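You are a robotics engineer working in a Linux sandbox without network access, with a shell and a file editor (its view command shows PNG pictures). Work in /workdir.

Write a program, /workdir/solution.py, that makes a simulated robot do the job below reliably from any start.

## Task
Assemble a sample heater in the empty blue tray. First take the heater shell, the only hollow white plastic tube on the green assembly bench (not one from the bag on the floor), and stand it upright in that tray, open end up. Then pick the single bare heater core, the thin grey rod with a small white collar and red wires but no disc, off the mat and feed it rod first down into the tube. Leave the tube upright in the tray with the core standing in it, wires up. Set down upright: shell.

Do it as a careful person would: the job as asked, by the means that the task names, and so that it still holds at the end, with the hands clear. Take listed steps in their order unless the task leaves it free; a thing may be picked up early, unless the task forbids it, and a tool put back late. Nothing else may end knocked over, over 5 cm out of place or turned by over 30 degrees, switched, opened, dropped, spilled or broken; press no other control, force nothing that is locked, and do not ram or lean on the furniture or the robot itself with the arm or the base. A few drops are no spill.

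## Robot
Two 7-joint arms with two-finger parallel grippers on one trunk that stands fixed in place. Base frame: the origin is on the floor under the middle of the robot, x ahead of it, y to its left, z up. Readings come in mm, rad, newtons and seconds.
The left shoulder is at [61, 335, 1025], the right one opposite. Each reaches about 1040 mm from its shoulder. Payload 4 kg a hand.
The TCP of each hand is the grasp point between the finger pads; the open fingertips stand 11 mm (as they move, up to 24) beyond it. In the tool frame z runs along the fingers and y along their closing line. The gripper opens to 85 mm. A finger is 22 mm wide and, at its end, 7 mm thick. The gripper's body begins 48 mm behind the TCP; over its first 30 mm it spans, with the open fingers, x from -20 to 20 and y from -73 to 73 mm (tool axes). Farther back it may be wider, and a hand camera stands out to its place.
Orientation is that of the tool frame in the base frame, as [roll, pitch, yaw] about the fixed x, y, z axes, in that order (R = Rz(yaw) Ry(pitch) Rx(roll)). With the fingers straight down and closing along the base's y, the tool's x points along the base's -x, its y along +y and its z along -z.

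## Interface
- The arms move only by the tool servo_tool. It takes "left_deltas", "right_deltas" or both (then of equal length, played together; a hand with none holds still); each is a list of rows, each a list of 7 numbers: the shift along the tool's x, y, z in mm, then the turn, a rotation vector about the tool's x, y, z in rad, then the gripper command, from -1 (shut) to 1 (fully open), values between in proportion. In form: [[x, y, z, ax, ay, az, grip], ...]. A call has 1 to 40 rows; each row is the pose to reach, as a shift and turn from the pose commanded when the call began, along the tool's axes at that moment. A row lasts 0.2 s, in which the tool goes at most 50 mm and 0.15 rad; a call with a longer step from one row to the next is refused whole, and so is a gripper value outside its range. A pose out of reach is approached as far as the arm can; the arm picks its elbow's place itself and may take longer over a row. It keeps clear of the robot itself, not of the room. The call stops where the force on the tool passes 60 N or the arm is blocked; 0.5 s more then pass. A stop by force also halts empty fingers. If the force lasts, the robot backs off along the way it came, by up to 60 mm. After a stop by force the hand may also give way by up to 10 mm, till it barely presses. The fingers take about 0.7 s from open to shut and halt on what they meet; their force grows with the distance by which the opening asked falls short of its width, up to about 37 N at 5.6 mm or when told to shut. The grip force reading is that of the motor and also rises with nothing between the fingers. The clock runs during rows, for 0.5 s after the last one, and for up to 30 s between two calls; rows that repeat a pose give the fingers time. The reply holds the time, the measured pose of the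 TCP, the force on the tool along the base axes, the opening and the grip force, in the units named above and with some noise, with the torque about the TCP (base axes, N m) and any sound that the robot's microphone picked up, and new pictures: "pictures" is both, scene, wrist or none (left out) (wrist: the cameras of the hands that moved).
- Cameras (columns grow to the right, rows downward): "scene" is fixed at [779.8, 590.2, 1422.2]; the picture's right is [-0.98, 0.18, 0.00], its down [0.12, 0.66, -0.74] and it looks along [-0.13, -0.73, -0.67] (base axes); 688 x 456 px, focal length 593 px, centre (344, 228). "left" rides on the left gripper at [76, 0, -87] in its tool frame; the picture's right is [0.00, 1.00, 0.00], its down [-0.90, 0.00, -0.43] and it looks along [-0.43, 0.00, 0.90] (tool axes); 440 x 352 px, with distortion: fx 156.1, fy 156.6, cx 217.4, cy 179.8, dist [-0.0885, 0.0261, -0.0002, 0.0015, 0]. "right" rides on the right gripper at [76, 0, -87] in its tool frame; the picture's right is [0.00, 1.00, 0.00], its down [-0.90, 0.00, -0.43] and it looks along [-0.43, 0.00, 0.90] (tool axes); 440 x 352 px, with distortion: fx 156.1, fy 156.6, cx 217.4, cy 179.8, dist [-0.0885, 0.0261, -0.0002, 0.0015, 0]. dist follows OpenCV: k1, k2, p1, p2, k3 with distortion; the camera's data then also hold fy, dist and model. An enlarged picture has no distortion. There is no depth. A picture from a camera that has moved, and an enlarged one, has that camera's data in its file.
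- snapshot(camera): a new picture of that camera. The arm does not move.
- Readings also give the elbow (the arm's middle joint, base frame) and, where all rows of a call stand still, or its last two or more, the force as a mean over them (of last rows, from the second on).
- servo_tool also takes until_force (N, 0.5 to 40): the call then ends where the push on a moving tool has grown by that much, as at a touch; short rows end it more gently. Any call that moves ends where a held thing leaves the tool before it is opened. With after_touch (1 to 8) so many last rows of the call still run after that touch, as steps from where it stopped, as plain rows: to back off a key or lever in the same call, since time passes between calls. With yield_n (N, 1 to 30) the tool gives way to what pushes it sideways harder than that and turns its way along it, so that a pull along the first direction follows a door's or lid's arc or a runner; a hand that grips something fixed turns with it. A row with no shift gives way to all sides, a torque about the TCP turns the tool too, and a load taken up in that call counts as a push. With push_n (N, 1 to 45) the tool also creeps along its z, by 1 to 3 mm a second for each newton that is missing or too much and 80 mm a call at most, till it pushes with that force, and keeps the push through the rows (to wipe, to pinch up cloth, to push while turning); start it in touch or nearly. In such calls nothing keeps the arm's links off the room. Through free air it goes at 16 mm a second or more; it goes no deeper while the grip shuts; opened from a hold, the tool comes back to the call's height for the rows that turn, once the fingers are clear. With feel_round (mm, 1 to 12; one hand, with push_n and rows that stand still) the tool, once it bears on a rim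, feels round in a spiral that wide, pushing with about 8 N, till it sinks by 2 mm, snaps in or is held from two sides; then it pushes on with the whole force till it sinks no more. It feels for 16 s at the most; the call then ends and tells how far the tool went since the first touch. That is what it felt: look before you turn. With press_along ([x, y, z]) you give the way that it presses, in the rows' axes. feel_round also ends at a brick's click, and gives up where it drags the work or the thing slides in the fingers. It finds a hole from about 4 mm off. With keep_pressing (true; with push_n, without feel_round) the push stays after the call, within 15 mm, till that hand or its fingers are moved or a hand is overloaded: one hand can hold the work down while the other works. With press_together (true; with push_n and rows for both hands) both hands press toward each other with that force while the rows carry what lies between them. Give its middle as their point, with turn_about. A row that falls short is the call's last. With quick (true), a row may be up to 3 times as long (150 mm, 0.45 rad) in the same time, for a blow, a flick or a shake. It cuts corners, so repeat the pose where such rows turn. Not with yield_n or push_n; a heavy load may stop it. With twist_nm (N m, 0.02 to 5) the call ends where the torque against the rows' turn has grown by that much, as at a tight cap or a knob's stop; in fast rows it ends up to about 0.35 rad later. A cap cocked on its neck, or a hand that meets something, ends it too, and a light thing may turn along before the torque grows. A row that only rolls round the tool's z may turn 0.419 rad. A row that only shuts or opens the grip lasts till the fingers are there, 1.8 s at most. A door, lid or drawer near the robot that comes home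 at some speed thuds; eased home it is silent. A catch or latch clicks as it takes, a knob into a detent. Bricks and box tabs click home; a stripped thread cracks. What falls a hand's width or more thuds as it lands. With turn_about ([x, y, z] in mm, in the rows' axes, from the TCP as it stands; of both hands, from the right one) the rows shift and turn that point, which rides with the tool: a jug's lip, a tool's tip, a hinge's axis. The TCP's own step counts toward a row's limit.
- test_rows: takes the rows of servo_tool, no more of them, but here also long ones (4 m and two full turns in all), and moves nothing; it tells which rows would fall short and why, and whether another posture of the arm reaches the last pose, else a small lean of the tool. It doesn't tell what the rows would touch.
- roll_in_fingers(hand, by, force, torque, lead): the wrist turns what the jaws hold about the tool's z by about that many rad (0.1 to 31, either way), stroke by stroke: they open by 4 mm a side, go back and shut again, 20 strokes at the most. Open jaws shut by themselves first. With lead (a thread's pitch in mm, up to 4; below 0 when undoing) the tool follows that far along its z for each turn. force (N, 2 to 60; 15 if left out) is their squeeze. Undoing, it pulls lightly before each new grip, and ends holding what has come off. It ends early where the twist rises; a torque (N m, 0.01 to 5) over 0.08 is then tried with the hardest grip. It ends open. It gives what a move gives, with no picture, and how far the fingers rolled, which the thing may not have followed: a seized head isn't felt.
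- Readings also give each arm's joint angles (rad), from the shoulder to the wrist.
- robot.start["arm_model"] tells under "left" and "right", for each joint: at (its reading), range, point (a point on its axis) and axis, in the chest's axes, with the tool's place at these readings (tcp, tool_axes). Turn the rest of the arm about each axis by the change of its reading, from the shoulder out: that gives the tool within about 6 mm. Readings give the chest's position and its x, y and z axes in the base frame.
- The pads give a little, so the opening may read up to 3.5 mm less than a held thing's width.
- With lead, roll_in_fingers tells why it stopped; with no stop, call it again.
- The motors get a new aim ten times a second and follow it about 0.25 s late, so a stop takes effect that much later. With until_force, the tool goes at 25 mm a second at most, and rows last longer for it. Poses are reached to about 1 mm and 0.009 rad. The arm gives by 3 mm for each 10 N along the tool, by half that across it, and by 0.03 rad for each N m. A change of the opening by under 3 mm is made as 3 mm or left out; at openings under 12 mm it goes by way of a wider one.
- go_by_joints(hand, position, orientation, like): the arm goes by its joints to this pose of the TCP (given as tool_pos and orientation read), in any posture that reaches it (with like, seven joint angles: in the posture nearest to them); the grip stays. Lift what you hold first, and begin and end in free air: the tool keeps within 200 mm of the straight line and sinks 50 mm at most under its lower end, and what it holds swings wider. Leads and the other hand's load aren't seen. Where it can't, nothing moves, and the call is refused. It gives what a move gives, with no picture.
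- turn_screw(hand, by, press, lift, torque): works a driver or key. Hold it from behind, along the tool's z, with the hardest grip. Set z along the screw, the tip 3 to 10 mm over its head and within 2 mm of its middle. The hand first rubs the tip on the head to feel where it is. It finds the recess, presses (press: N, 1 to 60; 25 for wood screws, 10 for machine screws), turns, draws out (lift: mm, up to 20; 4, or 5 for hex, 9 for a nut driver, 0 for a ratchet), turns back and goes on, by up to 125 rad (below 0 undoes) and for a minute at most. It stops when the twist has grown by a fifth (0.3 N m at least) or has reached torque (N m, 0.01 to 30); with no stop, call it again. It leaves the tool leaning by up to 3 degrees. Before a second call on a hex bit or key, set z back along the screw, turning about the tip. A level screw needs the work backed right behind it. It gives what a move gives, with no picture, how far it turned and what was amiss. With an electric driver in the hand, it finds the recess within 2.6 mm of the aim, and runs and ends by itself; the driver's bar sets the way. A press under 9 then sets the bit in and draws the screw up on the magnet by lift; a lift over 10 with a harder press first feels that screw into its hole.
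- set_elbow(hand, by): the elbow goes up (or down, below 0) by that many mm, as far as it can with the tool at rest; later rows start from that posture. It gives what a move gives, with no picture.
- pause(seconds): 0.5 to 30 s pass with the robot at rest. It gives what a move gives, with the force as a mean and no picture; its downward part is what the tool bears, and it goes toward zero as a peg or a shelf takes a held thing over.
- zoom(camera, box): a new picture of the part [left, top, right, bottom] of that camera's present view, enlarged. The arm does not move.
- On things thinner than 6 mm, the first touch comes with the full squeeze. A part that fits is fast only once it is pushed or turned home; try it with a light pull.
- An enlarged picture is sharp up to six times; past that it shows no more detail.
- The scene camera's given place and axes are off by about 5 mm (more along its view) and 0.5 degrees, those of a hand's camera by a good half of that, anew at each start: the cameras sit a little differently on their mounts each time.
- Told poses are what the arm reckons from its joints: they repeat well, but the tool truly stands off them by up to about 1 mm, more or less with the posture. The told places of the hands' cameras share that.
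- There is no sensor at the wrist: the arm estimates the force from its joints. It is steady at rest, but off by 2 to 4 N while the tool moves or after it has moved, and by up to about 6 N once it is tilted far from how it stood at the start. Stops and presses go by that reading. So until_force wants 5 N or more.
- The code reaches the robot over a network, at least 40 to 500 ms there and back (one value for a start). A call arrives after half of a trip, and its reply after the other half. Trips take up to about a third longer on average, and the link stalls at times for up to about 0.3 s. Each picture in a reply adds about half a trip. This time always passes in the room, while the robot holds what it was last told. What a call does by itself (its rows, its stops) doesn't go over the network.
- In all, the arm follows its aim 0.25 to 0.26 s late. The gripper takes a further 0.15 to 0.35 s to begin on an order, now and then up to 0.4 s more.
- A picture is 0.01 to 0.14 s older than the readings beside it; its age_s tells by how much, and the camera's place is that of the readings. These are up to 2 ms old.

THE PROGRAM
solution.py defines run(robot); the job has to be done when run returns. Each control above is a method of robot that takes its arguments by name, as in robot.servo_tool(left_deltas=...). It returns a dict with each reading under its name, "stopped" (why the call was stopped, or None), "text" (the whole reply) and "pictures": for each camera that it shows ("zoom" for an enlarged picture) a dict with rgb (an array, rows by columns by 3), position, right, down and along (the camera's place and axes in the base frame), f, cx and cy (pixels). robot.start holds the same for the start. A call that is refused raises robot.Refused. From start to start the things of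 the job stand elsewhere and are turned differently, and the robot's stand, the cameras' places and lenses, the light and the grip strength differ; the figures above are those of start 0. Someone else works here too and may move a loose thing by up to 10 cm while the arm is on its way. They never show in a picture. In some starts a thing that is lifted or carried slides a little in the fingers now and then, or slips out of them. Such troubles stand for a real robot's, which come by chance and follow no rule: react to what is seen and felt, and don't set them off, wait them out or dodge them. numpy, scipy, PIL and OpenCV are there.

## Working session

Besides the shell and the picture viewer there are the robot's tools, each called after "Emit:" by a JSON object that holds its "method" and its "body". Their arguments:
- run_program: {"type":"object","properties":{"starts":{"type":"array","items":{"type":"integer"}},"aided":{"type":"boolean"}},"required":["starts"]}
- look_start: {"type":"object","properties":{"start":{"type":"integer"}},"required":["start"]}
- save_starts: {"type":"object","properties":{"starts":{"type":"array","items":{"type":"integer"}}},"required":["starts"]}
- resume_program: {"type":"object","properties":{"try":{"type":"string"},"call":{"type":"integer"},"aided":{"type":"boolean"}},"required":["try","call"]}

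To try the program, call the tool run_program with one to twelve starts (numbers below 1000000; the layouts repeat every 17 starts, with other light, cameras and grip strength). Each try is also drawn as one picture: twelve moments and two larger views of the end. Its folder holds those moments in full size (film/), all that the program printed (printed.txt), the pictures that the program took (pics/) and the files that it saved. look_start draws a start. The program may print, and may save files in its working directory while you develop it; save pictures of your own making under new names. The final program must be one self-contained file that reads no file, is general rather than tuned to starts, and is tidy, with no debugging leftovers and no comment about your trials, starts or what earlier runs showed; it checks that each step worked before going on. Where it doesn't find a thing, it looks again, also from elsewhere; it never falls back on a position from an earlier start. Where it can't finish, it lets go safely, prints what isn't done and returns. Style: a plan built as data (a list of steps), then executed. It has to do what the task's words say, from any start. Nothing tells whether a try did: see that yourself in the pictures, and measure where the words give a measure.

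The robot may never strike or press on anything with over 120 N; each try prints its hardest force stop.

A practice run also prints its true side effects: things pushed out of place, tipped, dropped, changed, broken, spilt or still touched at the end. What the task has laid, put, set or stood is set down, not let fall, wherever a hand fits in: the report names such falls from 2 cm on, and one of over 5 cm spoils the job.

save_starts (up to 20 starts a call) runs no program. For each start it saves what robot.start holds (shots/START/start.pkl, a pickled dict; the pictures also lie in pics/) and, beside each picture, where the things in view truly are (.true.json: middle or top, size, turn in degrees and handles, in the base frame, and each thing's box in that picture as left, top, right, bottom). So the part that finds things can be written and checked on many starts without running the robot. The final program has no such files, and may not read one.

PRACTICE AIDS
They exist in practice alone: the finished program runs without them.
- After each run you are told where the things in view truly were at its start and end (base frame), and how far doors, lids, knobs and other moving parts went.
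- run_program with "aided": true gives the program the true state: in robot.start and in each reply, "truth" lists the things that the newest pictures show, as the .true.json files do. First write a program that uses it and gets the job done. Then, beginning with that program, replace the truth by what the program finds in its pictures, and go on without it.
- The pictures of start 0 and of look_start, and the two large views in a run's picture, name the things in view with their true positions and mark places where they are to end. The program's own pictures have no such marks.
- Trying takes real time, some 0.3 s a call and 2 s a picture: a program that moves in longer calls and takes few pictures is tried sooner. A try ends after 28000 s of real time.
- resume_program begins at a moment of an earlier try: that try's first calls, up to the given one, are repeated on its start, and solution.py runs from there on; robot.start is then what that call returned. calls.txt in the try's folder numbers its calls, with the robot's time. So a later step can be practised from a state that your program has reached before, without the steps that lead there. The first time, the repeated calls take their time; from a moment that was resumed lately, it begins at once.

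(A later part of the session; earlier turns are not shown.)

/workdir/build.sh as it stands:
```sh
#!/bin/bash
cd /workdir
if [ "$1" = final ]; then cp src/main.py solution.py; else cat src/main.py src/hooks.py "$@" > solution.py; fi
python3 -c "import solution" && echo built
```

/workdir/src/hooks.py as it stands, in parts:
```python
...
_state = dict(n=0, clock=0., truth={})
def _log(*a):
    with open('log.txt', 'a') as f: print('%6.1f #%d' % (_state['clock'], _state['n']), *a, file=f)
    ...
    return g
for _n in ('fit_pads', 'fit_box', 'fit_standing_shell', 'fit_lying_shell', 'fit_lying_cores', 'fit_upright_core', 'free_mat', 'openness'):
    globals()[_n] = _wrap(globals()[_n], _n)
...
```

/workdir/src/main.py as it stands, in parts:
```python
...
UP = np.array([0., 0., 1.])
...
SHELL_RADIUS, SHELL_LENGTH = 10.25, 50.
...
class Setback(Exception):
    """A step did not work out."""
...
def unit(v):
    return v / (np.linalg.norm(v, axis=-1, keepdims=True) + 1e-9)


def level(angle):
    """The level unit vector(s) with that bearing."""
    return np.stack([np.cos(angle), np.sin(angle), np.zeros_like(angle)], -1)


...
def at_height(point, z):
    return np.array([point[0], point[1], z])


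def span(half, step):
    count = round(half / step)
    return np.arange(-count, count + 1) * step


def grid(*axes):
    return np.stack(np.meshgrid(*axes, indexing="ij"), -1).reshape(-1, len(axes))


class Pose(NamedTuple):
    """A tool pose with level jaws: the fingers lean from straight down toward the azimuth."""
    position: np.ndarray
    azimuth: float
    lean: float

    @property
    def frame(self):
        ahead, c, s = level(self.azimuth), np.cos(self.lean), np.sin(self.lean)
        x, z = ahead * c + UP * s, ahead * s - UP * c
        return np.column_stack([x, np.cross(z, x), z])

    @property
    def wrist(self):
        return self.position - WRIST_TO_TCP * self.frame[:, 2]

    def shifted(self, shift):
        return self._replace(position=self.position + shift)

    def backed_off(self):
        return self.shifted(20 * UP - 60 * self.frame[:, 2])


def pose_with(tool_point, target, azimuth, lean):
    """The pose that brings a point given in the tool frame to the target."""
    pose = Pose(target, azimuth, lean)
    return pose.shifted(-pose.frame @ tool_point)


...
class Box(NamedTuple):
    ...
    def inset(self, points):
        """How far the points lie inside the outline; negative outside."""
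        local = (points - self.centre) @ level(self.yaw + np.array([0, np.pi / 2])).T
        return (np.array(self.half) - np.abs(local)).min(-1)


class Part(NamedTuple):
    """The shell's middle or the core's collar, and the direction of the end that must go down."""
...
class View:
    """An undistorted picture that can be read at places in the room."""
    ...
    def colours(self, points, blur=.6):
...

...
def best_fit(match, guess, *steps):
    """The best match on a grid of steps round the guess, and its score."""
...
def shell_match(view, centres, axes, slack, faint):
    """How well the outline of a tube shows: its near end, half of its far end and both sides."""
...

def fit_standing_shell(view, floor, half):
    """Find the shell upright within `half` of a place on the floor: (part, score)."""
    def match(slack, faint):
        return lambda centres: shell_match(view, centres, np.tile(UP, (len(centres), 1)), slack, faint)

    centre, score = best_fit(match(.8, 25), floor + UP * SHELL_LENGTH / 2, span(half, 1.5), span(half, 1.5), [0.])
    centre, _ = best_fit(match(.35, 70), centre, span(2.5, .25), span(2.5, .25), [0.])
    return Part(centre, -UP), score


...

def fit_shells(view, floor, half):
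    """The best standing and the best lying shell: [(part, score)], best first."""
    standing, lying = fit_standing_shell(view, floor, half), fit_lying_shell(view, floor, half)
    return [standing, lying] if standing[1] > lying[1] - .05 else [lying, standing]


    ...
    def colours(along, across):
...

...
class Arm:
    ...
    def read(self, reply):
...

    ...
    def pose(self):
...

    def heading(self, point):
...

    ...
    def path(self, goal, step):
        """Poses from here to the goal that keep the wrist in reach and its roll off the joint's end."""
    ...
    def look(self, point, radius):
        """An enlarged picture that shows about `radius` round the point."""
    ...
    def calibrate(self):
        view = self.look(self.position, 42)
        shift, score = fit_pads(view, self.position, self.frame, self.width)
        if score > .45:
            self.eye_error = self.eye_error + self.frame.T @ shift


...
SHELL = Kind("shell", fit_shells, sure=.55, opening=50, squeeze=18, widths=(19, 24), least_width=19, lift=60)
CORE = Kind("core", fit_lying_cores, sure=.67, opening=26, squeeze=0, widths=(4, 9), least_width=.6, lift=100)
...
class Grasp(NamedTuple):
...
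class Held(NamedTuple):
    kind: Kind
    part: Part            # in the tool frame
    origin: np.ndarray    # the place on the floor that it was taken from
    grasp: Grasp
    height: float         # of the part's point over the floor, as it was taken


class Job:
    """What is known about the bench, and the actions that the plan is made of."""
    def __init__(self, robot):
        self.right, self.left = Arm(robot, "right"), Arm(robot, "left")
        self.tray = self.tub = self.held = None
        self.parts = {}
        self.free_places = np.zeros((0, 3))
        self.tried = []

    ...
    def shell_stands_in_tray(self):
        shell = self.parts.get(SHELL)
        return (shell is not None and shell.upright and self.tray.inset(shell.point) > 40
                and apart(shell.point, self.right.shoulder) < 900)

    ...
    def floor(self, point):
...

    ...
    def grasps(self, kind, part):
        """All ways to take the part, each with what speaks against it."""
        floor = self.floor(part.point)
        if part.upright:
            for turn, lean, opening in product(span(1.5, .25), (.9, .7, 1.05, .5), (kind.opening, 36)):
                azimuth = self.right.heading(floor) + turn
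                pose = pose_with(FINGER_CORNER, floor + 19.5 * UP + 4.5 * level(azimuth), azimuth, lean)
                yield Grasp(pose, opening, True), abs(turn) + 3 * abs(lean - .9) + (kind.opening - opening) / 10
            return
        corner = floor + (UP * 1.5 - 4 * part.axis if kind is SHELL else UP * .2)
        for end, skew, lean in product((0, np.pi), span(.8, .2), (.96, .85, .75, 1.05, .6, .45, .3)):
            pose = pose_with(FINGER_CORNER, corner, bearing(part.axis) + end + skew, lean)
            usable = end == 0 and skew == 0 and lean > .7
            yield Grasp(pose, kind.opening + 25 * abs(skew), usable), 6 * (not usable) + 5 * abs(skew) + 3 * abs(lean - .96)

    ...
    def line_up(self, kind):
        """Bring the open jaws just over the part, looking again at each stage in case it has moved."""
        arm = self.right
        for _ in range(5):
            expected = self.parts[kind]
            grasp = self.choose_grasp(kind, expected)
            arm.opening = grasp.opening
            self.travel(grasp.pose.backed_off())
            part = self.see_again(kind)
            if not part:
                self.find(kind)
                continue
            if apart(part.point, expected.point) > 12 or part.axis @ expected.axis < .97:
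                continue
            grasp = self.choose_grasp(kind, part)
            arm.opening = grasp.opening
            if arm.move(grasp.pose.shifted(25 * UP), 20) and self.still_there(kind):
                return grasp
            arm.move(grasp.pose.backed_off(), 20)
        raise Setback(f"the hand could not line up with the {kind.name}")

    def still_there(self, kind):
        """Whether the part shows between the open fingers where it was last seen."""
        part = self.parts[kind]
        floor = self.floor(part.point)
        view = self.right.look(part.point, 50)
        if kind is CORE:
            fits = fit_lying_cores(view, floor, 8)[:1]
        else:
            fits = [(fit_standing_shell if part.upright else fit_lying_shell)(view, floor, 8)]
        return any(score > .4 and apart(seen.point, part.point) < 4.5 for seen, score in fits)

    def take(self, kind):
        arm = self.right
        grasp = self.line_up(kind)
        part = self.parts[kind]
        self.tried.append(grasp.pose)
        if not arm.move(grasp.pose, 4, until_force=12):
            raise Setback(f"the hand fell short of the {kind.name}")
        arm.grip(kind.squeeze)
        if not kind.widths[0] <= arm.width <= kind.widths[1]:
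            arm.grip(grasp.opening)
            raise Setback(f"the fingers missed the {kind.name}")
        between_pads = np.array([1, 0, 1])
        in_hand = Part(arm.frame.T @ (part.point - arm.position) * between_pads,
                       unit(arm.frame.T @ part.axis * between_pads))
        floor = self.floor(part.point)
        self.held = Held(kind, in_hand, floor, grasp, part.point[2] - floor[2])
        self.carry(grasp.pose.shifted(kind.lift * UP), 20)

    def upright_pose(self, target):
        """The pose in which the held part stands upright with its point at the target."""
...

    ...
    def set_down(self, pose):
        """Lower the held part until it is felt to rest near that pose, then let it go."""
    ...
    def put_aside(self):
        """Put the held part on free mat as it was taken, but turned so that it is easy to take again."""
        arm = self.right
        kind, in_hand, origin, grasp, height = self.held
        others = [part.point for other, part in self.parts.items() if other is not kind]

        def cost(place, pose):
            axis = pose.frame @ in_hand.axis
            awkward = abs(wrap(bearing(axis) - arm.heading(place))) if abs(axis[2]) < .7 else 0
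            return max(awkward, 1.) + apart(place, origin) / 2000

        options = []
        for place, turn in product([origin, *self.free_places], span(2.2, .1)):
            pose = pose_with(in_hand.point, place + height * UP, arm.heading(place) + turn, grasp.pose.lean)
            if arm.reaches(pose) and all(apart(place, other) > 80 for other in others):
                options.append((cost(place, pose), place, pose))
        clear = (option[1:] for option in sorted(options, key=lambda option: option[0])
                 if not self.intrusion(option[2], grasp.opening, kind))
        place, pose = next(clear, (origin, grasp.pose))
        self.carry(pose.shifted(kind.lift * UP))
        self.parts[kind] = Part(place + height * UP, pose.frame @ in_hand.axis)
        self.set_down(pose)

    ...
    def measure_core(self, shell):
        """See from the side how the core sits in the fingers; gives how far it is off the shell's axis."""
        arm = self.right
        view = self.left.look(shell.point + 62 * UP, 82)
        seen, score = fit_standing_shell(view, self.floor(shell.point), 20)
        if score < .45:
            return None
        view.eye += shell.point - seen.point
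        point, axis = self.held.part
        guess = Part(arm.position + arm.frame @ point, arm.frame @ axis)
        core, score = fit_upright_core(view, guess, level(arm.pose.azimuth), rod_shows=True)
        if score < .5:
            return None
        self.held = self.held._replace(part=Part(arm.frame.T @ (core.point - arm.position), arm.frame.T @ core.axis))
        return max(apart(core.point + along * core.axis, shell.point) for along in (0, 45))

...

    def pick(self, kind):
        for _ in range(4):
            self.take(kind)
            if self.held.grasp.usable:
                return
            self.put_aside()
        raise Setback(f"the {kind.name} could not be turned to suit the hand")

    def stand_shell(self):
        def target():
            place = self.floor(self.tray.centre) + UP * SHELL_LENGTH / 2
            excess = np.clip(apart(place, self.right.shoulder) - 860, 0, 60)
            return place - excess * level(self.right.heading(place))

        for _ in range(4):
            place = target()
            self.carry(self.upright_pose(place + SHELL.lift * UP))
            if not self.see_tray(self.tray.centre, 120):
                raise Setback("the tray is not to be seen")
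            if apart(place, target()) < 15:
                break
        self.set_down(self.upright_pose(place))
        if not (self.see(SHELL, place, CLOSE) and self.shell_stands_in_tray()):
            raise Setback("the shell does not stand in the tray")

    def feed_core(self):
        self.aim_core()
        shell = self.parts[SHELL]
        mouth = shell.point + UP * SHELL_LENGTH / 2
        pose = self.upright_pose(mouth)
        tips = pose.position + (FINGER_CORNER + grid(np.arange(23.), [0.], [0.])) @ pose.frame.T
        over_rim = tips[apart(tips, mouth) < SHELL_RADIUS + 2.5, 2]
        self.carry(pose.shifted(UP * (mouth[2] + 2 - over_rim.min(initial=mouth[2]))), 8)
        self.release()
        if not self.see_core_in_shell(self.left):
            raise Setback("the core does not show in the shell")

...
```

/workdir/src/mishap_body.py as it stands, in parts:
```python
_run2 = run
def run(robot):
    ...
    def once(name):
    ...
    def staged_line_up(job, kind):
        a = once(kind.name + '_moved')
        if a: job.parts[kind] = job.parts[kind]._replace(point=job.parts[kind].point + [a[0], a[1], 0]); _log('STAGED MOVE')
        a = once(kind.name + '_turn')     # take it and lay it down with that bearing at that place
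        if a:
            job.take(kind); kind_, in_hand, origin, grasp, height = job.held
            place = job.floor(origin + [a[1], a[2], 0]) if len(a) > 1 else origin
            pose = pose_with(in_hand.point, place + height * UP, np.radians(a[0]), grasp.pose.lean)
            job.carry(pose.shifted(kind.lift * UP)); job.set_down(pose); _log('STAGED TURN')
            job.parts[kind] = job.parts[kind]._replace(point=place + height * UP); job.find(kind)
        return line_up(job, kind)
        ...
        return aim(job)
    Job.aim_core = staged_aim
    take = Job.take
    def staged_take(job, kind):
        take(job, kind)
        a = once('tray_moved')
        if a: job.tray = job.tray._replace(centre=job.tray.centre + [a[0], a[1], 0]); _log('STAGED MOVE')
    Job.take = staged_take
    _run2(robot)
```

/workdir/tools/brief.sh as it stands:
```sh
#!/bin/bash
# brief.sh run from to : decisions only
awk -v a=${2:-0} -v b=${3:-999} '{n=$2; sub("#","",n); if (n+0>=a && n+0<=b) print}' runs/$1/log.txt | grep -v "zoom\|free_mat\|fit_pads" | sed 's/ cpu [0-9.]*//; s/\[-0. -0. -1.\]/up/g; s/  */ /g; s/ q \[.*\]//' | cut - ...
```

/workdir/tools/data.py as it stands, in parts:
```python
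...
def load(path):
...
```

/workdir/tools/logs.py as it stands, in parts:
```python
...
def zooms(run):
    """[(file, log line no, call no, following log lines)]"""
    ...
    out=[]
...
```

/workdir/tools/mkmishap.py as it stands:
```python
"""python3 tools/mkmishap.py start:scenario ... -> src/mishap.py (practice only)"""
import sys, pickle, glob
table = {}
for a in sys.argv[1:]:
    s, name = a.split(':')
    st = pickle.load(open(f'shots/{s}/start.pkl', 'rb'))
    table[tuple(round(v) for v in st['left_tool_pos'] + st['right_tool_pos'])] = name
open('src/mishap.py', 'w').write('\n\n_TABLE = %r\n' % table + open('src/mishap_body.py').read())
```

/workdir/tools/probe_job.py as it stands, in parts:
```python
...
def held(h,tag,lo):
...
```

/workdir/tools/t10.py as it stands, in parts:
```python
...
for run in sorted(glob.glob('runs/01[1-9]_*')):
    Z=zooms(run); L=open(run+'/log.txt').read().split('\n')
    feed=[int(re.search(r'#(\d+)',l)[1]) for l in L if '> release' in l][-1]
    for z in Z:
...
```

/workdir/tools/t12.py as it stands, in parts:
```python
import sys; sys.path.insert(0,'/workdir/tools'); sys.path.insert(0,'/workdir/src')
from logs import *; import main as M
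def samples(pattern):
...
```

View /tmp/m.png

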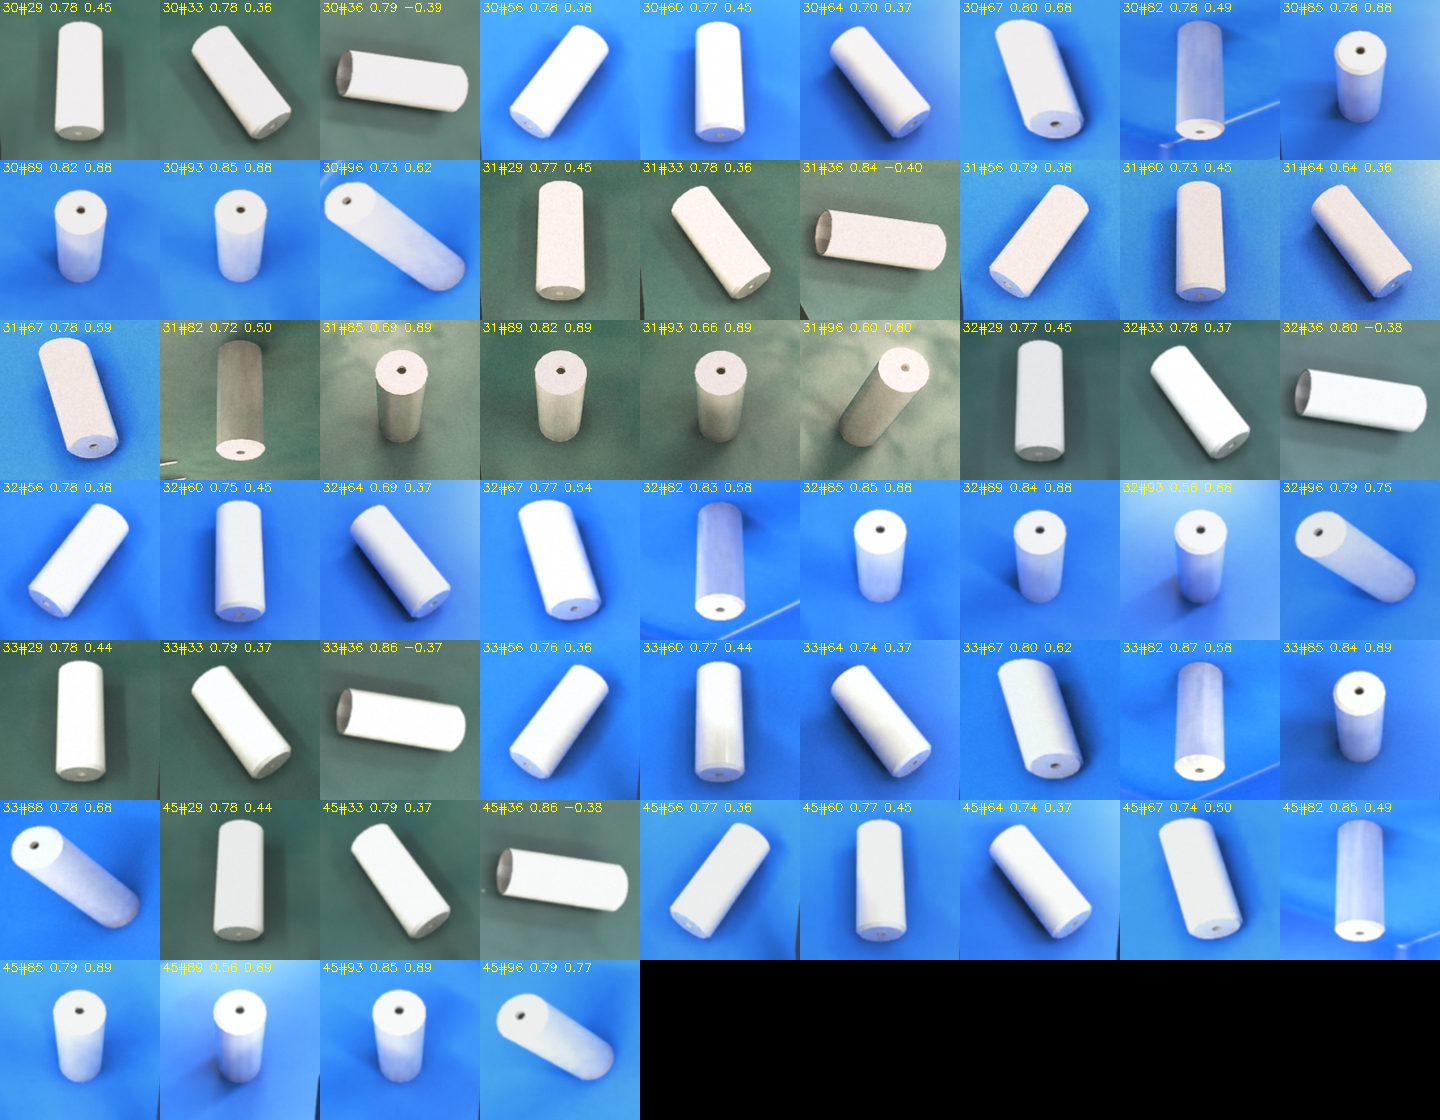

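```bash
cd /workdir && cat > tools/t13.py <<'EOF'
import sys; sys.path.insert(0,'/workdir/tools'); sys.path.insert(0,'/workdir/src')
from t12 import *; import pickle
num=lambda t:np.array([float(x) for x in t.split()])
if not os.path.exists('/tmp/ends.pkl'):
    D=[]
    for name,v,t in samples('runs/01[45]_*'):
        st=abs(t.axis[2])>.7; fl=M.at_height(t.point,t.point[2]-(25 if st else 10.25))
        p,sc=(M.fit_standing_shell if st else M.fit_lying_shell)(v,fl,20); f=p.axis*np.sign(p.axis@(v.eye-p.point)); v.layers={}
        D.append((name,('stand ' if st else 'lie ')+('closed' if f@t.axis>0 else 'open'),v,p.point+25*f,f))
    for run in sorted(glob.glob('runs/01[123]_*')):
        L=open(run+'/log.txt').read().split('\n'); feed=[int(re.search(r'#(\d+)',l)[1]) for l in L if '> release' in l][-1]
        for z in zooms(run):
            m=re.search(r'fit_standing_shell \(view \[(.*?)\] ([\d.]+)\) -> \(P\(\[(.*?)\] \[.*?\]\) ([\d.]+)',z['after'][0]) if z['after'] else None
            if not m or float(m[2])>30 or float(m[2])<10 or float(m[4])<.6 or 'left' in z['line']: continue
            v=M.View(load(z['file']),0); p,sc=M.fit_standing_shell(v,num(m[1]),20); v.layers={}
            D.append(('%s#%d'%(run[5:].replace('_start',':'),z['call']),'stand core' if z['call']>feed else 'stand open',v,p.point+25*M.UP,M.UP))
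    pickle.dump(D,open('/tmp/ends.pkl','wb'))
D=pickle.load(open('/tmp/ends.pkl','rb'))
def hole(view,end,outward):
    side=M.unit(np.cross(outward,view.eye-end)); turn=np.arange(16)[:,None]*np.pi/8
    ring=np.cos(turn)*side+np.sin(turn)*np.cross(side,outward)
    middles=end+M.grid(M.span(1.5,.3),M.span(1.5,.3))@np.stack([side,outward])
    face=view.colours(middles[:,None]+np.concatenate([R1*ring,R2*ring]))
    spot=np.linalg.norm(view.colours(middles)-face.mean(1),axis=-1)
    return np.max(spot/(np.linalg.norm(face.std(1),axis=-1)+N))
for R1,R2,N in ((4,6,2),(4,5.5,4),(4.5,6.5,1),(3.5,5,2)):
    print(R1,R2,N)
    for k in ('lie closed','lie open','stand closed','stand open','stand core'):
        R=sorted((round(float(hole(*d[2:])),2),round(float(d[4]@M.unit(d[2].eye-d[3])),2),d[0][4:]) for d in D if d[1]==k)
        print('  ',k,len(R),R[:7] if 'closed' in k else R[::-1][:4])
EOF
python3 tools/t13.py
```

```text
4 6 2
   lie closed 33 [(2.32, 0.26, '33#33'), (3.07, 0.25, '45#33'), (3.23, 0.24, '30#64'), (3.38, 0.24, '45#56'), (3.66, 0.26, '32#33'), (3.81, 0.25, '30#33'), (3.94, 0.24, '45#64')]
   lie open 44 [(2.14, 0.32, '30#36'), (2.11, 0.31, '45#36'), (2.09, 0.12, '29#33'), (1.82, 0.31, '33#36')]
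   stand closed 23 [(25.83, 0.48, '33#82'), (38.25, 0.78, '31#96'), (42.11, 0.39, '30#82'), (51.32, 0.39, '31#82'), (63.39, 0.85, '31#89'), (66.26, 0.38, '45#82'), (71.25, 0.85, '31#93')]
   stand open 129 [(2.35, 0.92, '211#18'), (2.26, 0.91, '213#12'), (2.15, 0.92, '211#11'), (2.1, 0.92, '21#17')]
   stand core 40 [(2.18, 0.61, '204#54'), (2.15, 0.69, '206#54'), (2.05, 0.59, '205#54'), (1.58, 0.71, '208#54')]
4 5.5 4
   lie closed 33 [(2.05, 0.26, '33#33'), (2.97, 0.25, '45#33'), (2.99, 0.24, '30#64'), (3.14, 0.24, '45#56'), (3.46, 0.26, '32#33'), (3.65, 0.25, '30#33'), (3.7, 0.24, '45#64')]
   lie open 44 [(2.24, 0.31, '45#36'), (2.13, 0.12, '29#33'), (2.11, 0.32, '30#36'), (1.82, 0.31, '33#36')]
   stand closed 23 [(21.19, 0.48, '33#82'), (26.24, 0.78, '31#96'), (29.74, 0.39, '30#82'), (33.34, 0.39, '31#82'), (37.48, 0.38, '45#82'), (44.03, 0.85, '31#89'), (47.45, 0.49, '32#82')]
   stand open 129 [(2.32, 0.91, '213#12'), (2.14, 0.92, '211#18'), (2.07, 0.92, '211#11'), (2.05, 0.92, '21#17')]
   stand core 40 [(2.15, 0.61, '204#54'), (1.98, 0.69, '206#54'), (1.95, 0.59, '205#54'), (1.5, 0.71, '208#54')]
4.5 6.5 1
   lie closed 33 [(2.34, 0.26, '33#33'), (2.73, 0.25, '45#33'), (3.23, 0.24, '30#64'), (3.32, 0.24, '45#56'), (3.48, 0.26, '32#33'), (3.54, 0.25, '30#33'), (3.68, 0.11, '27#29')]
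   lie open 44 [(2.45, 0.32, '30#36'), (2.39, 0.31, '45#36'), (2.18, 0.12, '29#33'), (2.13, 0.31, '33#36')]
   stand closed 23 [(27.74, 0.48, '33#82'), (51.39, 0.39, '30#82'), (54.54, 0.78, '31#96'), (66.88, 0.39, '31#82'), (91.08, 0.85, '31#85'), (94.52, 0.85, '31#93'), (98.69, 0.85, '31#89')]
   stand open 129 [(2.84, 0.92, '211#18'), (2.27, 0.91, '213#12'), (2.24, 0.92, '211#11'), (2.24, 0.92, '210#11')]
   stand core 40 [(2.26, 0.69, '206#54'), (2.26, 0.61, '204#54'), (1.92, 0.71, '208#54'), (1.77, 0.59, '205#54')]
3.5 5 2
   lie closed 33 [(2.56, 0.26, '33#33'), (3.36, 0.24, '30#64'), (3.71, 0.24, '45#56'), (3.87, 0.25, '45#33'), (4.2, 0.24, '45#64'), (4.28, 0.26, '32#33'), (4.32, 0.26, '31#56')]
   lie open 44 [(2.24, 0.31, '45#36'), (2.12, 0.32, '30#36'), (2.08, 0.12, '29#33'), (1.72, 0.13, '28#38')]
   stand closed 23 [(28.69, 0.48, '33#82'), (39.33, 0.78, '31#96'), (40.7, 0.38, '45#82'), (41.71, 0.39, '30#82'), (41.85, 0.39, '31#82'), (66.21, 0.85, '31#89'), (69.36, 0.85, '31#85')]
   stand open 129 [(2.28, 0.91, '213#12'), (2.16, 0.92, '211#18'), (2.08, 0.92, '211#11'), (2.08, 0.92, '21#17')]
   stand core 40 [(2.28, 0.61, '204#54'), (2.11, 0.59, '205#54'), (2.04, 0.69, '206#54'), (1.48, 0.62, '214#55')]
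```

```bash
cd /workdir && python3 - <<'EOF'
s=open('src/main.py').read()
def rep(old,new):
    global s
    assert s.count(old)==1,(s.count(old),old)
    s=s.replace(old,new)
a=s.index("def fit_standing_shell"); b=s.index("def fit_shells")
s=s[:a]+'''def hole_contrast(view, end, outward):
    """How clearly an end of the shell shows as an even face with a small hole, as the closed end does."""
    side = unit(np.cross(outward, view.eye - end))
    turn = np.arange(16)[:, None] * np.pi / 8
    ring = np.cos(turn) * side + np.sin(turn) * np.cross(side, outward)
    middles = end + grid(span(1.5, .3), span(1.5, .3)) @ np.stack([side, outward])
    face = view.colours(middles[:, None] + np.concatenate([3.5 * ring, 5 * ring]))
    spot = np.linalg.norm(view.colours(middles) - face.mean(1), axis=-1)
    return np.max(spot / (np.linalg.norm(face.std(1), axis=-1) + 2))


def fit_standing_shell(view, floor, half):
    """Find the shell on one of its ends within `half` of a place on the floor: (part, score)."""
    def match(slack, faint):
        return lambda centres: shell_match(view, centres, np.tile(UP, (len(centres), 1)), slack, faint)

    centre, score = best_fit(match(.8, 25), floor + UP * SHELL_LENGTH / 2, span(half, 1.5), span(half, 1.5), [0.])
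    centre, _ = best_fit(match(.35, 70), centre, span(2.5, .25), span(2.5, .25), [0.])
    closed = hole_contrast(view, centre + UP * SHELL_LENGTH / 2, UP) > 10
    return Part(centre, UP if closed else -UP), score


def fit_lying_shell(view, floor, half):
    """Find the shell on its side within `half` of a place on the floor: (part, score)."""
    def match(slack, faint):
        return lambda trials: shell_match(view, trials[:, :3], level(trials[:, 3]), slack, faint)

    place = np.append(floor + UP * SHELL_RADIUS, 0)
    place, _ = best_fit(match(2., 25), place, span(half, 4), span(half, 4), [0.], np.arange(0, np.pi, .2))
    place, score = best_fit(match(.8, 25), place, span(6, 1), span(6, 1), [0.], span(.2, .025))
    centre, axis = place[:3], level(place[3])
    facing = axis * np.sign(axis @ (view.eye - centre))
    closed = hole_contrast(view, centre + facing * SHELL_LENGTH / 2, facing) > 2.8
    return Part(centre, facing if closed else -facing), score


'''+s[b:]
rep('''    @property
    def upright(self):
        return self.axis[2] < -.7
''','''    @property
    def on_end(self):
        return abs(self.axis[2]) > .7

    @property
    def upright(self):
        return self.axis[2] < -.7
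''')
rep('''    height: float         # of the part's point over the floor, as it was taken
''','''    height: float         # of the part's point over the floor, and
    lean: float           # of the fingers, for putting it aside
''')
rep('''        self.parts = {}
''','''        self.parts = {}
        self.shell_set_down = False
''')
rep('''        return (shell is not None and shell.upright and self.tray.inset(shell.point) > 40''','''        return (self.shell_set_down and shell.upright and self.tray.inset(shell.point) > 40''')
rep('''        if part.upright:
            for turn''','''        if part.on_end:
            for turn''')
rep('''                yield Grasp(pose, opening, True), abs(turn)''','''                yield Grasp(pose, opening, part.upright), abs(turn)''')
rep("(fit_standing_shell if part.upright else fit_lying_shell)","(fit_standing_shell if part.on_end else fit_lying_shell)")
rep('''        self.held = Held(kind, in_hand, floor, grasp, part.point[2] - floor[2])
''','''        height, lean = part.point[2] - floor[2], grasp.pose.lean
        if part.on_end and not part.upright:
            height, lean = 19., lean - np.pi / 2
        self.held = Held(kind, in_hand, floor, grasp, height, lean)
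''')
rep('''"""Put the held part on free mat as it was taken, but turned so that it is easy to take again."""''','''"""Put the held part on free mat, turned so that it is easy to take again."""''')
rep("kind, in_hand, origin, grasp, height = self.held","kind, in_hand, origin, grasp, height, lean = self.held")
rep("arm.heading(place) + turn, grasp.pose.lean)\n            if arm.reaches","arm.heading(place) + turn, lean)\n            if arm.reaches")
rep('''    def pick(self, kind):
        for _ in range(4):
''','''    def pick(self, kind):
        if kind is SHELL:
            self.shell_set_down = False
        for _ in range(5):
''')
rep('''        self.set_down(self.upright_pose(place))
''','''        self.set_down(self.upright_pose(place))
        self.shell_set_down = True
''')
open('src/main.py','w').write(s)
h=open('src/hooks.py').read().replace("'openness'","'hole_contrast'"); open('src/hooks.py','w').write(h)
EOF
for s in 20 21 22; do echo == $s; n=$(grep STAGED runs/013_start$s/log.txt | awk '{print $2}' | tr -d '#'); W=135 tools/brief.sh 013_start$s $n 999 | grep "choose\|still\|put_aside\|set_down\|measure\|REFUSED\|> [A-Z]* THE .*CORE"; done
```

```text
== 20
 93.4 #53 > FIND THE BARE CORE ( core)
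 93.4 #56 > PICK THE CORE UP ( core)
 93.4 #56 choose_grasp ( core P([ 719.1 -146.8 753. ] [-0.03 1. 0. ])) -> (pose([ 719.6 -162.4 771.8] 92 60) 26.00 True)
 106.6 #59 choose_grasp ( core P([ 718.5 -144.7 753. ] [-0.03 1. 0. ])) -> (pose([ 719. -160.3 771.8] 92 60) 26.00 True)
 108.7 #61 still_there ( core) -> True
 115.4 #64 > FEED THE CORE INTO THE SHELL ()
 124.7 #69 measure_core ( P([714.6 97.7 778. ] up)) -> None
 129.0 #74 measure_core ( P([714.4 97.7 778. ] up)) -> 4.91
 130.8 #76 measure_core ( P([714.4 97.7 778. ] up)) -> None
 135.8 #81 measure_core ( P([714.4 97.5 778. ] up)) -> 0.42
== 21
 94.6 #68 > FIND THE BARE CORE ( core)
 94.6 #74 > PICK THE CORE UP ( core)
 94.6 #74 choose_grasp ( core P([ 695.4 -120.8 753. ] [-0.8 0.6 0. ])) -> (pose([ 688.6 -115.7 775.5] 323 43) 26.00 False)
 112.4 #77 choose_grasp ( core P([ 695.7 -120.2 753. ] [-0.8 0.6 0. ])) -> (pose([ 688.9 -115.1 775.5] 323 43) 26.00 False)
 114.3 #79 still_there ( core) -> True
 120.4 #82 > put_aside ()
 127.4 #83 > set_down ( pose([ 625.8 -175.5 775.7] 137 43))
 138.6 #90 choose_grasp ( core P([ 620. -170. 753.] [ 0.73 -0.69 0. ])) -> (pose([ 610.1 -160.7 773.1] -43 55) 26.00 True)
 148.2 #94 choose_grasp ( core P([ 622.1 -171.6 753. ] [ 0.72 -0.7 0. ])) -> (pose([ 612.4 -162.1 773.1] -44 55) 26.00 True)
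 150.5 #96 still_there ( core) -> True
 156.6 #99 > FEED THE CORE INTO THE SHELL ()
 164.8 #104 measure_core ( P([685.5 79.7 778. ] up)) -> 2.73
 166.4 #106 measure_core ( P([685.5 79.7 778. ] up)) -> 0.81
== 22
 91.0 #53 > FIND THE BARE CORE ( core)
 91.0 #57 > PICK THE CORE UP ( core)
 91.0 #57 choose_grasp ( core P([805.1 147.8 756. ] [-0.93 -0.37 0. ])) -> (pose([800.8 146.1 779.5] 21 34) 26.00 False)
 104.7 #60 choose_grasp ( core P([802.2 146.2 756. ] [-0.94 -0.34 0. ])) -> (pose([797.8 144.7 779.5] 20 34) 26.00 False)
 107.0 #62 still_there ( core) -> True
 114.1 #65 > put_aside ()
 121.0 #67 > set_down ( pose([ 662.8 -273.8 777.5] 127 34))
 139.9 #73 choose_grasp ( core P([ 660. -270. 753.] [ 0.59 -0.8 -0. ])) -> (pose([ 651.9 -259.1 773.1] -53 55) 26.00 True)
 148.9 #77 choose_grasp ( core P([ 663. -268.2 753. ] [ 0.62 -0.79 0. ])) -> (pose([ 654.6 -257.6 773.1] -52 55) 26.00 True)
 151.3 #79 still_there ( core) -> True
 157.6 #82 > FEED THE CORE INTO THE SHELL ()
 166.8 #87 measure_core ( P([719.9 117.4 778. ] up)) -> 7.61
 168.4 #89 measure_core ( P([719.9 117.4 778. ] up)) -> 0.94
```

```bash
cd /workdir && python3 - <<'EOF'
s=open('src/main.py').read()
def rep(old,new):
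    global s
    assert s.count(old)==1,(s.count(old),old)
    s=s.replace(old,new)
rep('''    def still_there(self, kind):
        """Whether the part shows between the open fingers where it was last seen."""''','''    def still_there(self, kind, arm):
        """Whether the part shows where it was last seen."""''')
rep("view = self.right.look(part.point, 50)","view = arm.look(part.point, 50)")
rep("self.still_there(kind):","self.still_there(kind, arm):")
rep('''        view.eye += shell.point - seen.point
''','''        view.eye += shell.point - seen.point
        self.left.eye_error += self.left.frame.T @ (shell.point - seen.point)
''')
rep('''initial=mouth[2]))), 8)
''','''initial=mouth[2]))), 8)
        if not self.still_there(SHELL, self.left):
            raise Setback("the shell is no longer round the rod")
''')
rep("self.eye_error = self.eye_error + self.frame.T @ shift","self.eye_error += self.frame.T @ shift")
open('src/main.py','w').write(s)
m=open('src/mishap_body.py').read()
m=m.replace("grasp, height = job.held","grasp, height, _ = job.held")
m=m.replace("    _run2(robot)\n",'''    if once('core_blind'): object.__setattr__(CORE, 'fit', lambda *a: [])
    if once('flip'):                      # misjudge a lying shell's ends until it has been stood up
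        hc = hole_contrast
        globals()['hole_contrast'] = lambda v, e, o: hc(v, e, o) if o[2] > .5 or _state.get('stood') else 5.6 - hc(v, e, o)
        pose_of = Job.upright_pose
        def noted(job, t): _state['stood'] = True; return pose_of(job, t)
        Job.upright_pose = noted
    set_down = Job.set_down
    def staged_set_down(job, pose):
        a = once('tilt') if job.held.kind is SHELL else None
        if a: pose = pose_with(job.held.part.point, pose.position + pose.frame @ job.held.part.point, pose.azimuth, pose.lean + a[0]); _log('STAGED TILT')
        set_down(job, pose)
    Job.set_down = staged_set_down
    measure = Job.measure_core
    def staged_measure(job, shell):
        miss = measure(job, shell)
        a = once('miss') if miss is not None and miss < 2 else None
        if a: job.held = job.held._replace(part=job.held.part._replace(point=job.held.part.point + [0, a[0], 0])); _log('STAGED MISS')
        return miss
    Job.measure_core = staged_measure
    _run2(robot)
''')
open('src/mishap_body.py','w').write(m)
EOF
python3 tools/mkmishap.py 0:shell_drop=0.3,0.35+flip 1:tilt=-0.5 2:miss=10 3:miss=22 4:shell_drop=1 5:core_drop=0.75 6:shell_drop=0.05,0.4 7:core_blind && ./build.sh src/mishap.py
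```

```text
built
```

Emit:
{"method": "run_program", "body": {"starts": [0,1,2,3,4,5,6,7], "aided": true}}

```text
start 0: the program ran to its end; ended at 156 s after 83 calls; force stops 0; side effects: none; picture: runs/016_start0/film.png
truly, at the start (base frame, mm): plastic shell middle [934.0, -101.0, 775.0], turned 174.0 degrees; spare tray middle [760.0, 130.0, 768.0], turned -90.0 degrees; wired heater core middle [720.0, -138.0, 753.0], turned 0.0 degrees; first shell bore top [934.0, -101.0, 752.0], turned 174.0 degrees
truly, at the end (base frame, mm): plastic shell middle [757.0, 127.0, 778.0], turned -169.0 degrees; spare tray middle [760.0, 130.0, 768.0], turned -90.0 degrees; wired heater core middle [752.0, 127.0, 792.0], turned 93.0 degrees; first shell bore top [757.0, 127.0, 755.0], turned -169.0 degrees
truly, parts that move: bottom right small parts cabinet drawer slides from 0 (shut) to 125 (open) mm: 0 at the start, 0 to 0 on the way, 0 at the end; bottom third small parts cabinet drawer slides from 0 (shut) to 125 (open) mm: 0 at the start, 0 to 0 on the way, 0 at the end; bottom second small parts cabinet drawer slides from 0 (shut) to 125 (open) mm: 0 at the start, 0 to 0 on the way, 0 at the end; middle left small parts cabinet drawer slides from 0 (shut) to 125 (open) mm: 0 at the start, 0 to 0 on the way, 0 at the end
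staged: ['shell_drop=0.3,0.35', 'flip']
Could not stand the shell upright in the tray: the shell slipped out of the fingers.
Done: the shell stands in the tray with the core in it.

start 1: the program ran to its end; ended at 201 s after 102 calls; force stops 0; side effects: none; picture: runs/016_start1/film.png
truly, at the start (base frame, mm): plastic shell middle [883.0, 35.0, 775.0], turned -52.0 degrees; spare tray middle [715.0, 179.0, 768.0], turned -91.0 degrees; wired heater core middle [720.0, -88.0, 753.0], turned 0.0 degrees; first shell bore top [883.0, 35.0, 752.0], turned -52.0 degrees
truly, at the end (base frame, mm): plastic shell middle [713.0, 176.0, 778.0], turned -24.0 degrees; spare tray middle [715.0, 179.0, 768.0], turned -91.0 degrees; wired heater core middle [711.0, 171.0, 792.0], turned 157.0 degrees; first shell bore top [713.0, 176.0, 755.0], turned -24.0 degrees; crumpled empty polythene bag middle [739.0, -527.0, 768.0]; finished heater unit middle [947.0, -284.0, 757.0], turned 0.0 degrees
truly, parts that move: middle left small parts cabinet drawer slides from 0 (shut) to 125 (open) mm: 0 at the start, 0 to 0 on the way, 0 at the end; bottom left small parts cabinet drawer slides from 0 (shut) to 125 (open) mm: 0 at the start, 0 to 0 on the way, 0 at the end
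staged: ['tilt=-0.5']
Could not stand the shell upright in the tray: the shell does not stand in the tray.
Done: the shell stands in the tray with the core in it.

start 2: the program ran to its end; ended at 116 s after 60 calls; force stops 0; side effects: none; picture: runs/016_start2/film.png
truly, at the start (base frame, mm): plastic shell middle [788.0, -67.0, 775.0], turned -92.0 degrees; spare tray middle [683.0, 96.0, 768.0], turned 88.0 degrees; wired heater core middle [670.0, -138.0, 753.0], turned 0.0 degrees; first shell bore top [788.0, -67.0, 752.0], turned -92.0 degrees
truly, at the end (base frame, mm): plastic shell middle [685.0, 92.0, 778.0], turned -75.0 degrees; spare tray middle [683.0, 96.0, 768.0], turned 88.0 degrees; wired heater core middle [686.0, 83.0, 799.0], turned 121.0 degrees; first shell bore top [685.0, 92.0, 755.0], turned -75.0 degrees; finished heater unit middle [897.0, -334.0, 757.0], turned 0.0 degrees; sleeve tub lid middle [950.0, -1.0, 798.0], turned -90.0 degrees; sleeve tub middle [950.0, -1.0, 775.0], turned -90.0 degrees
truly, parts that move: bottom third small parts cabinet drawer slides from 0 (shut) to 125 (open) mm: 0 at the start, 0 to 0 on the way, 0 at the end; middle second small parts cabinet drawer slides from 0 (shut) to 125 (open) mm: 0 at the start, 0 to 0 on the way, 0 at the end; top second small parts cabinet drawer slides from 0 (shut) to 125 (open) mm: 0 at the start, 0 to 0 on the way, 0 at the end
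staged: ['miss=10']
Done: the shell stands in the tray with the core in it.

start 3: the program ran to its end; ended at 158 s after 102 calls; force stops 0; side effects: none; picture: runs/016_start3/film.png
truly, at the start (base frame, mm): plastic shell middle [925.0, -128.0, 775.0], turned 159.0 degrees; spare tray middle [716.0, 95.0, 768.0], turned -12.0 degrees; wired heater core middle [720.0, -138.0, 753.0], turned 0.0 degrees; first shell bore top [925.0, -128.0, 752.0], turned 159.0 degrees
truly, at the end (base frame, mm): plastic shell middle [716.0, 89.0, 778.0], turned -178.0 degrees; spare tray middle [716.0, 95.0, 768.0], turned -12.0 degrees; wired heater core middle [712.0, 86.0, 792.0], turned 131.0 degrees; first shell bore top [716.0, 89.0, 755.0], turned -178.0 degrees
truly, parts that move: middle second small parts cabinet drawer slides from 0 (shut) to 125 (open) mm: 0 at the start, 0 to 0 on the way, 0 at the end; bottom left small parts cabinet drawer slides from 0 (shut) to 125 (open) mm: 0 at the start, 0 to 0 on the way, 0 at the end; middle left small parts cabinet drawer slides from 0 (shut) to 125 (open) mm: 0 at the start, 0 to 0 on the way, 0 at the end; top left small parts cabinet drawer slides from 0 (shut) to 125 (open) mm: 0 at the start, 0 to 0 on the way, 0 at the end
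staged: ['miss=22']
Could not feed the core into the shell: the shell is no longer round the rod.
Done: the shell stands in the tray with the core in it.

start 4: the program ran to its end; ended at 185 s after 105 calls; force stops 0; side effects: kit shell was dropped, not set down; plastic shell was let fall 6 cm into its place; picture: runs/016_start4/film.png
truly, at the start (base frame, mm): plastic shell middle [915.0, -214.0, 775.0], turned 90.0 degrees; spare tray middle [685.0, 82.0, 768.0], turned 170.0 degrees; wired heater core middle [670.0, -188.0, 753.0], turned 0.0 degrees; first shell bore top [915.0, -214.0, 752.0], turned 90.0 degrees; crumpled empty polythene bag middle [688.0, -627.0, 768.0]; finished heater unit middle [897.0, -384.0, 757.0], turned 0.0 degrees
truly, at the end (base frame, mm): plastic shell middle [686.0, 82.0, 778.0], turned 63.0 degrees; spare tray middle [685.0, 82.0, 768.0], turned 170.0 degrees; wired heater core middle [681.0, 81.0, 792.0], turned 99.0 degrees; first shell bore top [686.0, 82.0, 755.0], turned 63.0 degrees; sleeve tub lid middle [950.0, -51.0, 798.0], turned -90.0 degrees; sleeve tub middle [950.0, -51.0, 775.0], turned -90.0 degrees; finished heater unit middle [897.0, -384.0, 757.0], turned 0.0 degrees
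truly, parts that move: middle right small parts cabinet drawer slides from 0 (shut) to 125 (open) mm: 0 at the start, 0 to 0 on the way, 0 at the end; bottom right small parts cabinet drawer slides from 0 (shut) to 125 (open) mm: 0 at the start, 0 to 0 on the way, 0 at the end; middle third small parts cabinet drawer slides from 0 (shut) to 125 (open) mm: 0 at the start, 0 to 0 on the way, 0 at the end; bottom third small parts cabinet drawer slides from 0 (shut) to 125 (open) mm: 0 at the start, 0 to 0 on the way, 0 at the end
staged: ['shell_drop=1']
Could not stand the shell upright in the tray: the shell slipped out of the fingers.
Done: the shell stands in the tray with the core in it.

start 5: the program ran to its end; ended at 179 s after 102 calls; force stops 0; side effects: none; picture: runs/016_start5/film.png
truly, at the start (base frame, mm): plastic shell middle [831.0, -63.0, 775.0], turned 30.0 degrees; spare tray middle [717.0, 113.0, 768.0], turned -81.0 degrees; wired heater core middle [720.0, -138.0, 753.0], turned 0.0 degrees; first shell bore top [831.0, -63.0, 752.0], turned 30.0 degrees
truly, at the end (base frame, mm): plastic shell middle [719.0, 107.0, 778.0], turned 44.0 degrees; spare tray middle [717.0, 113.0, 768.0], turned -81.0 degrees; wired heater core middle [716.0, 111.0, 792.0], turned 29.0 degrees; first shell bore top [719.0, 107.0, 755.0], turned 44.0 degrees
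truly, parts that move: bottom third small parts cabinet drawer slides from 0 (shut) to 125 (open) mm: 0 at the start, 0 to 0 on the way, 0 at the end; bottom right small parts cabinet drawer slides from 0 (shut) to 125 (open) mm: 0 at the start, 0 to 0 on the way, 0 at the end; bottom left small parts cabinet drawer slides from 0 (shut) to 125 (open) mm: 0 at the start, 0 to 0 on the way, 0 at the end; middle left small parts cabinet drawer slides from 0 (shut) to 125 (open) mm: 0 at the start, 0 to 0 on the way, 0 at the end
staged: ['core_drop=0.75']
Could not feed the core into the shell: the core slipped out of the fingers.
Done: the shell stands in the tray with the core in it.

start 6: the program ran to its end; ended at 121 s after 86 calls; force stops 0; side effects: none; picture: runs/016_start6/film.png
truly, at the start (base frame, mm): plastic shell middle [864.0, -84.0, 775.0], turned 156.0 degrees; spare tray middle [732.0, 168.0, 768.0], turned -100.0 degrees; wired heater core middle [720.0, -88.0, 753.0], turned 0.0 degrees; first shell bore top [864.0, -84.0, 752.0], turned 156.0 degrees
truly, at the end (base frame, mm): plastic shell middle [735.0, 162.0, 778.0], turned -166.0 degrees; spare tray middle [732.0, 168.0, 768.0], turned -100.0 degrees; wired heater core middle [730.0, 162.0, 792.0], turned 174.0 degrees; first shell bore top [735.0, 162.0, 755.0], turned -166.0 degrees; crumpled empty polythene bag middle [739.0, -527.0, 768.0]; finished heater unit middle [947.0, -284.0, 757.0], turned 0.0 degrees
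staged: ['shell_drop=0.05,0.4']
Could not stand the shell upright in the tray: the shell slipped out of the fingers.
Done: the shell stands in the tray with the core in it.

start 7: the program ran to its end; ended at 561 s after 474 calls; force stops 0; side effects: none; picture: runs/016_start7/film.png
truly, at the start (base frame, mm): plastic shell middle [877.0, -239.0, 775.0], turned 19.0 degrees; spare tray middle [757.0, 6.0, 768.0], turned 91.0 degrees; wired heater core middle [720.0, -188.0, 753.0], turned 0.0 degrees; first shell bore top [877.0, -239.0, 752.0], turned 19.0 degrees
truly, at the end (base frame, mm): plastic shell middle [757.0, 1.0, 778.0], turned 37.0 degrees; spare tray middle [757.0, 6.0, 768.0], turned 91.0 degrees; wired heater core middle [720.0, -188.0, 753.0], turned 0.0 degrees; first shell bore top [757.0, 1.0, 755.0], turned 37.0 degrees; sleeve tub lid middle [1000.0, -51.0, 798.0], turned -90.0 degrees; sleeve tub middle [1000.0, -51.0, 775.0], turned -90.0 degrees
truly, parts that move: bottom right small parts cabinet drawer slides from 0 (shut) to 125 (open) mm: 0 at the start, 0 to 0 on the way, 0 at the end; bottom third small parts cabinet drawer slides from 0 (shut) to 125 (open) mm: 0 at the start, 0 to 0 on the way, 0 at the end; bottom second small parts cabinet drawer slides from 0 (shut) to 125 (open) mm: 0 at the start, 0 to 0 on the way, 0 at the end
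staged: ['core_blind']
Could not find the bare core: the core is not to be seen.
Could not find the bare core: the core is not to be seen.
Could not find the bare core: the core is not to be seen.
Could not find the bare core: the core is not to be seen.
Could not find the bare core: the core is not to be seen.
Could not find the bare core: the core is not to be seen.
Could not find the bare core: the core is not to be seen.
Could not find the bare core: the core is not to be seen.
Not done: find the bare core; pick the core up; feed the core into the shell; take the hands clear and check the heater.
```

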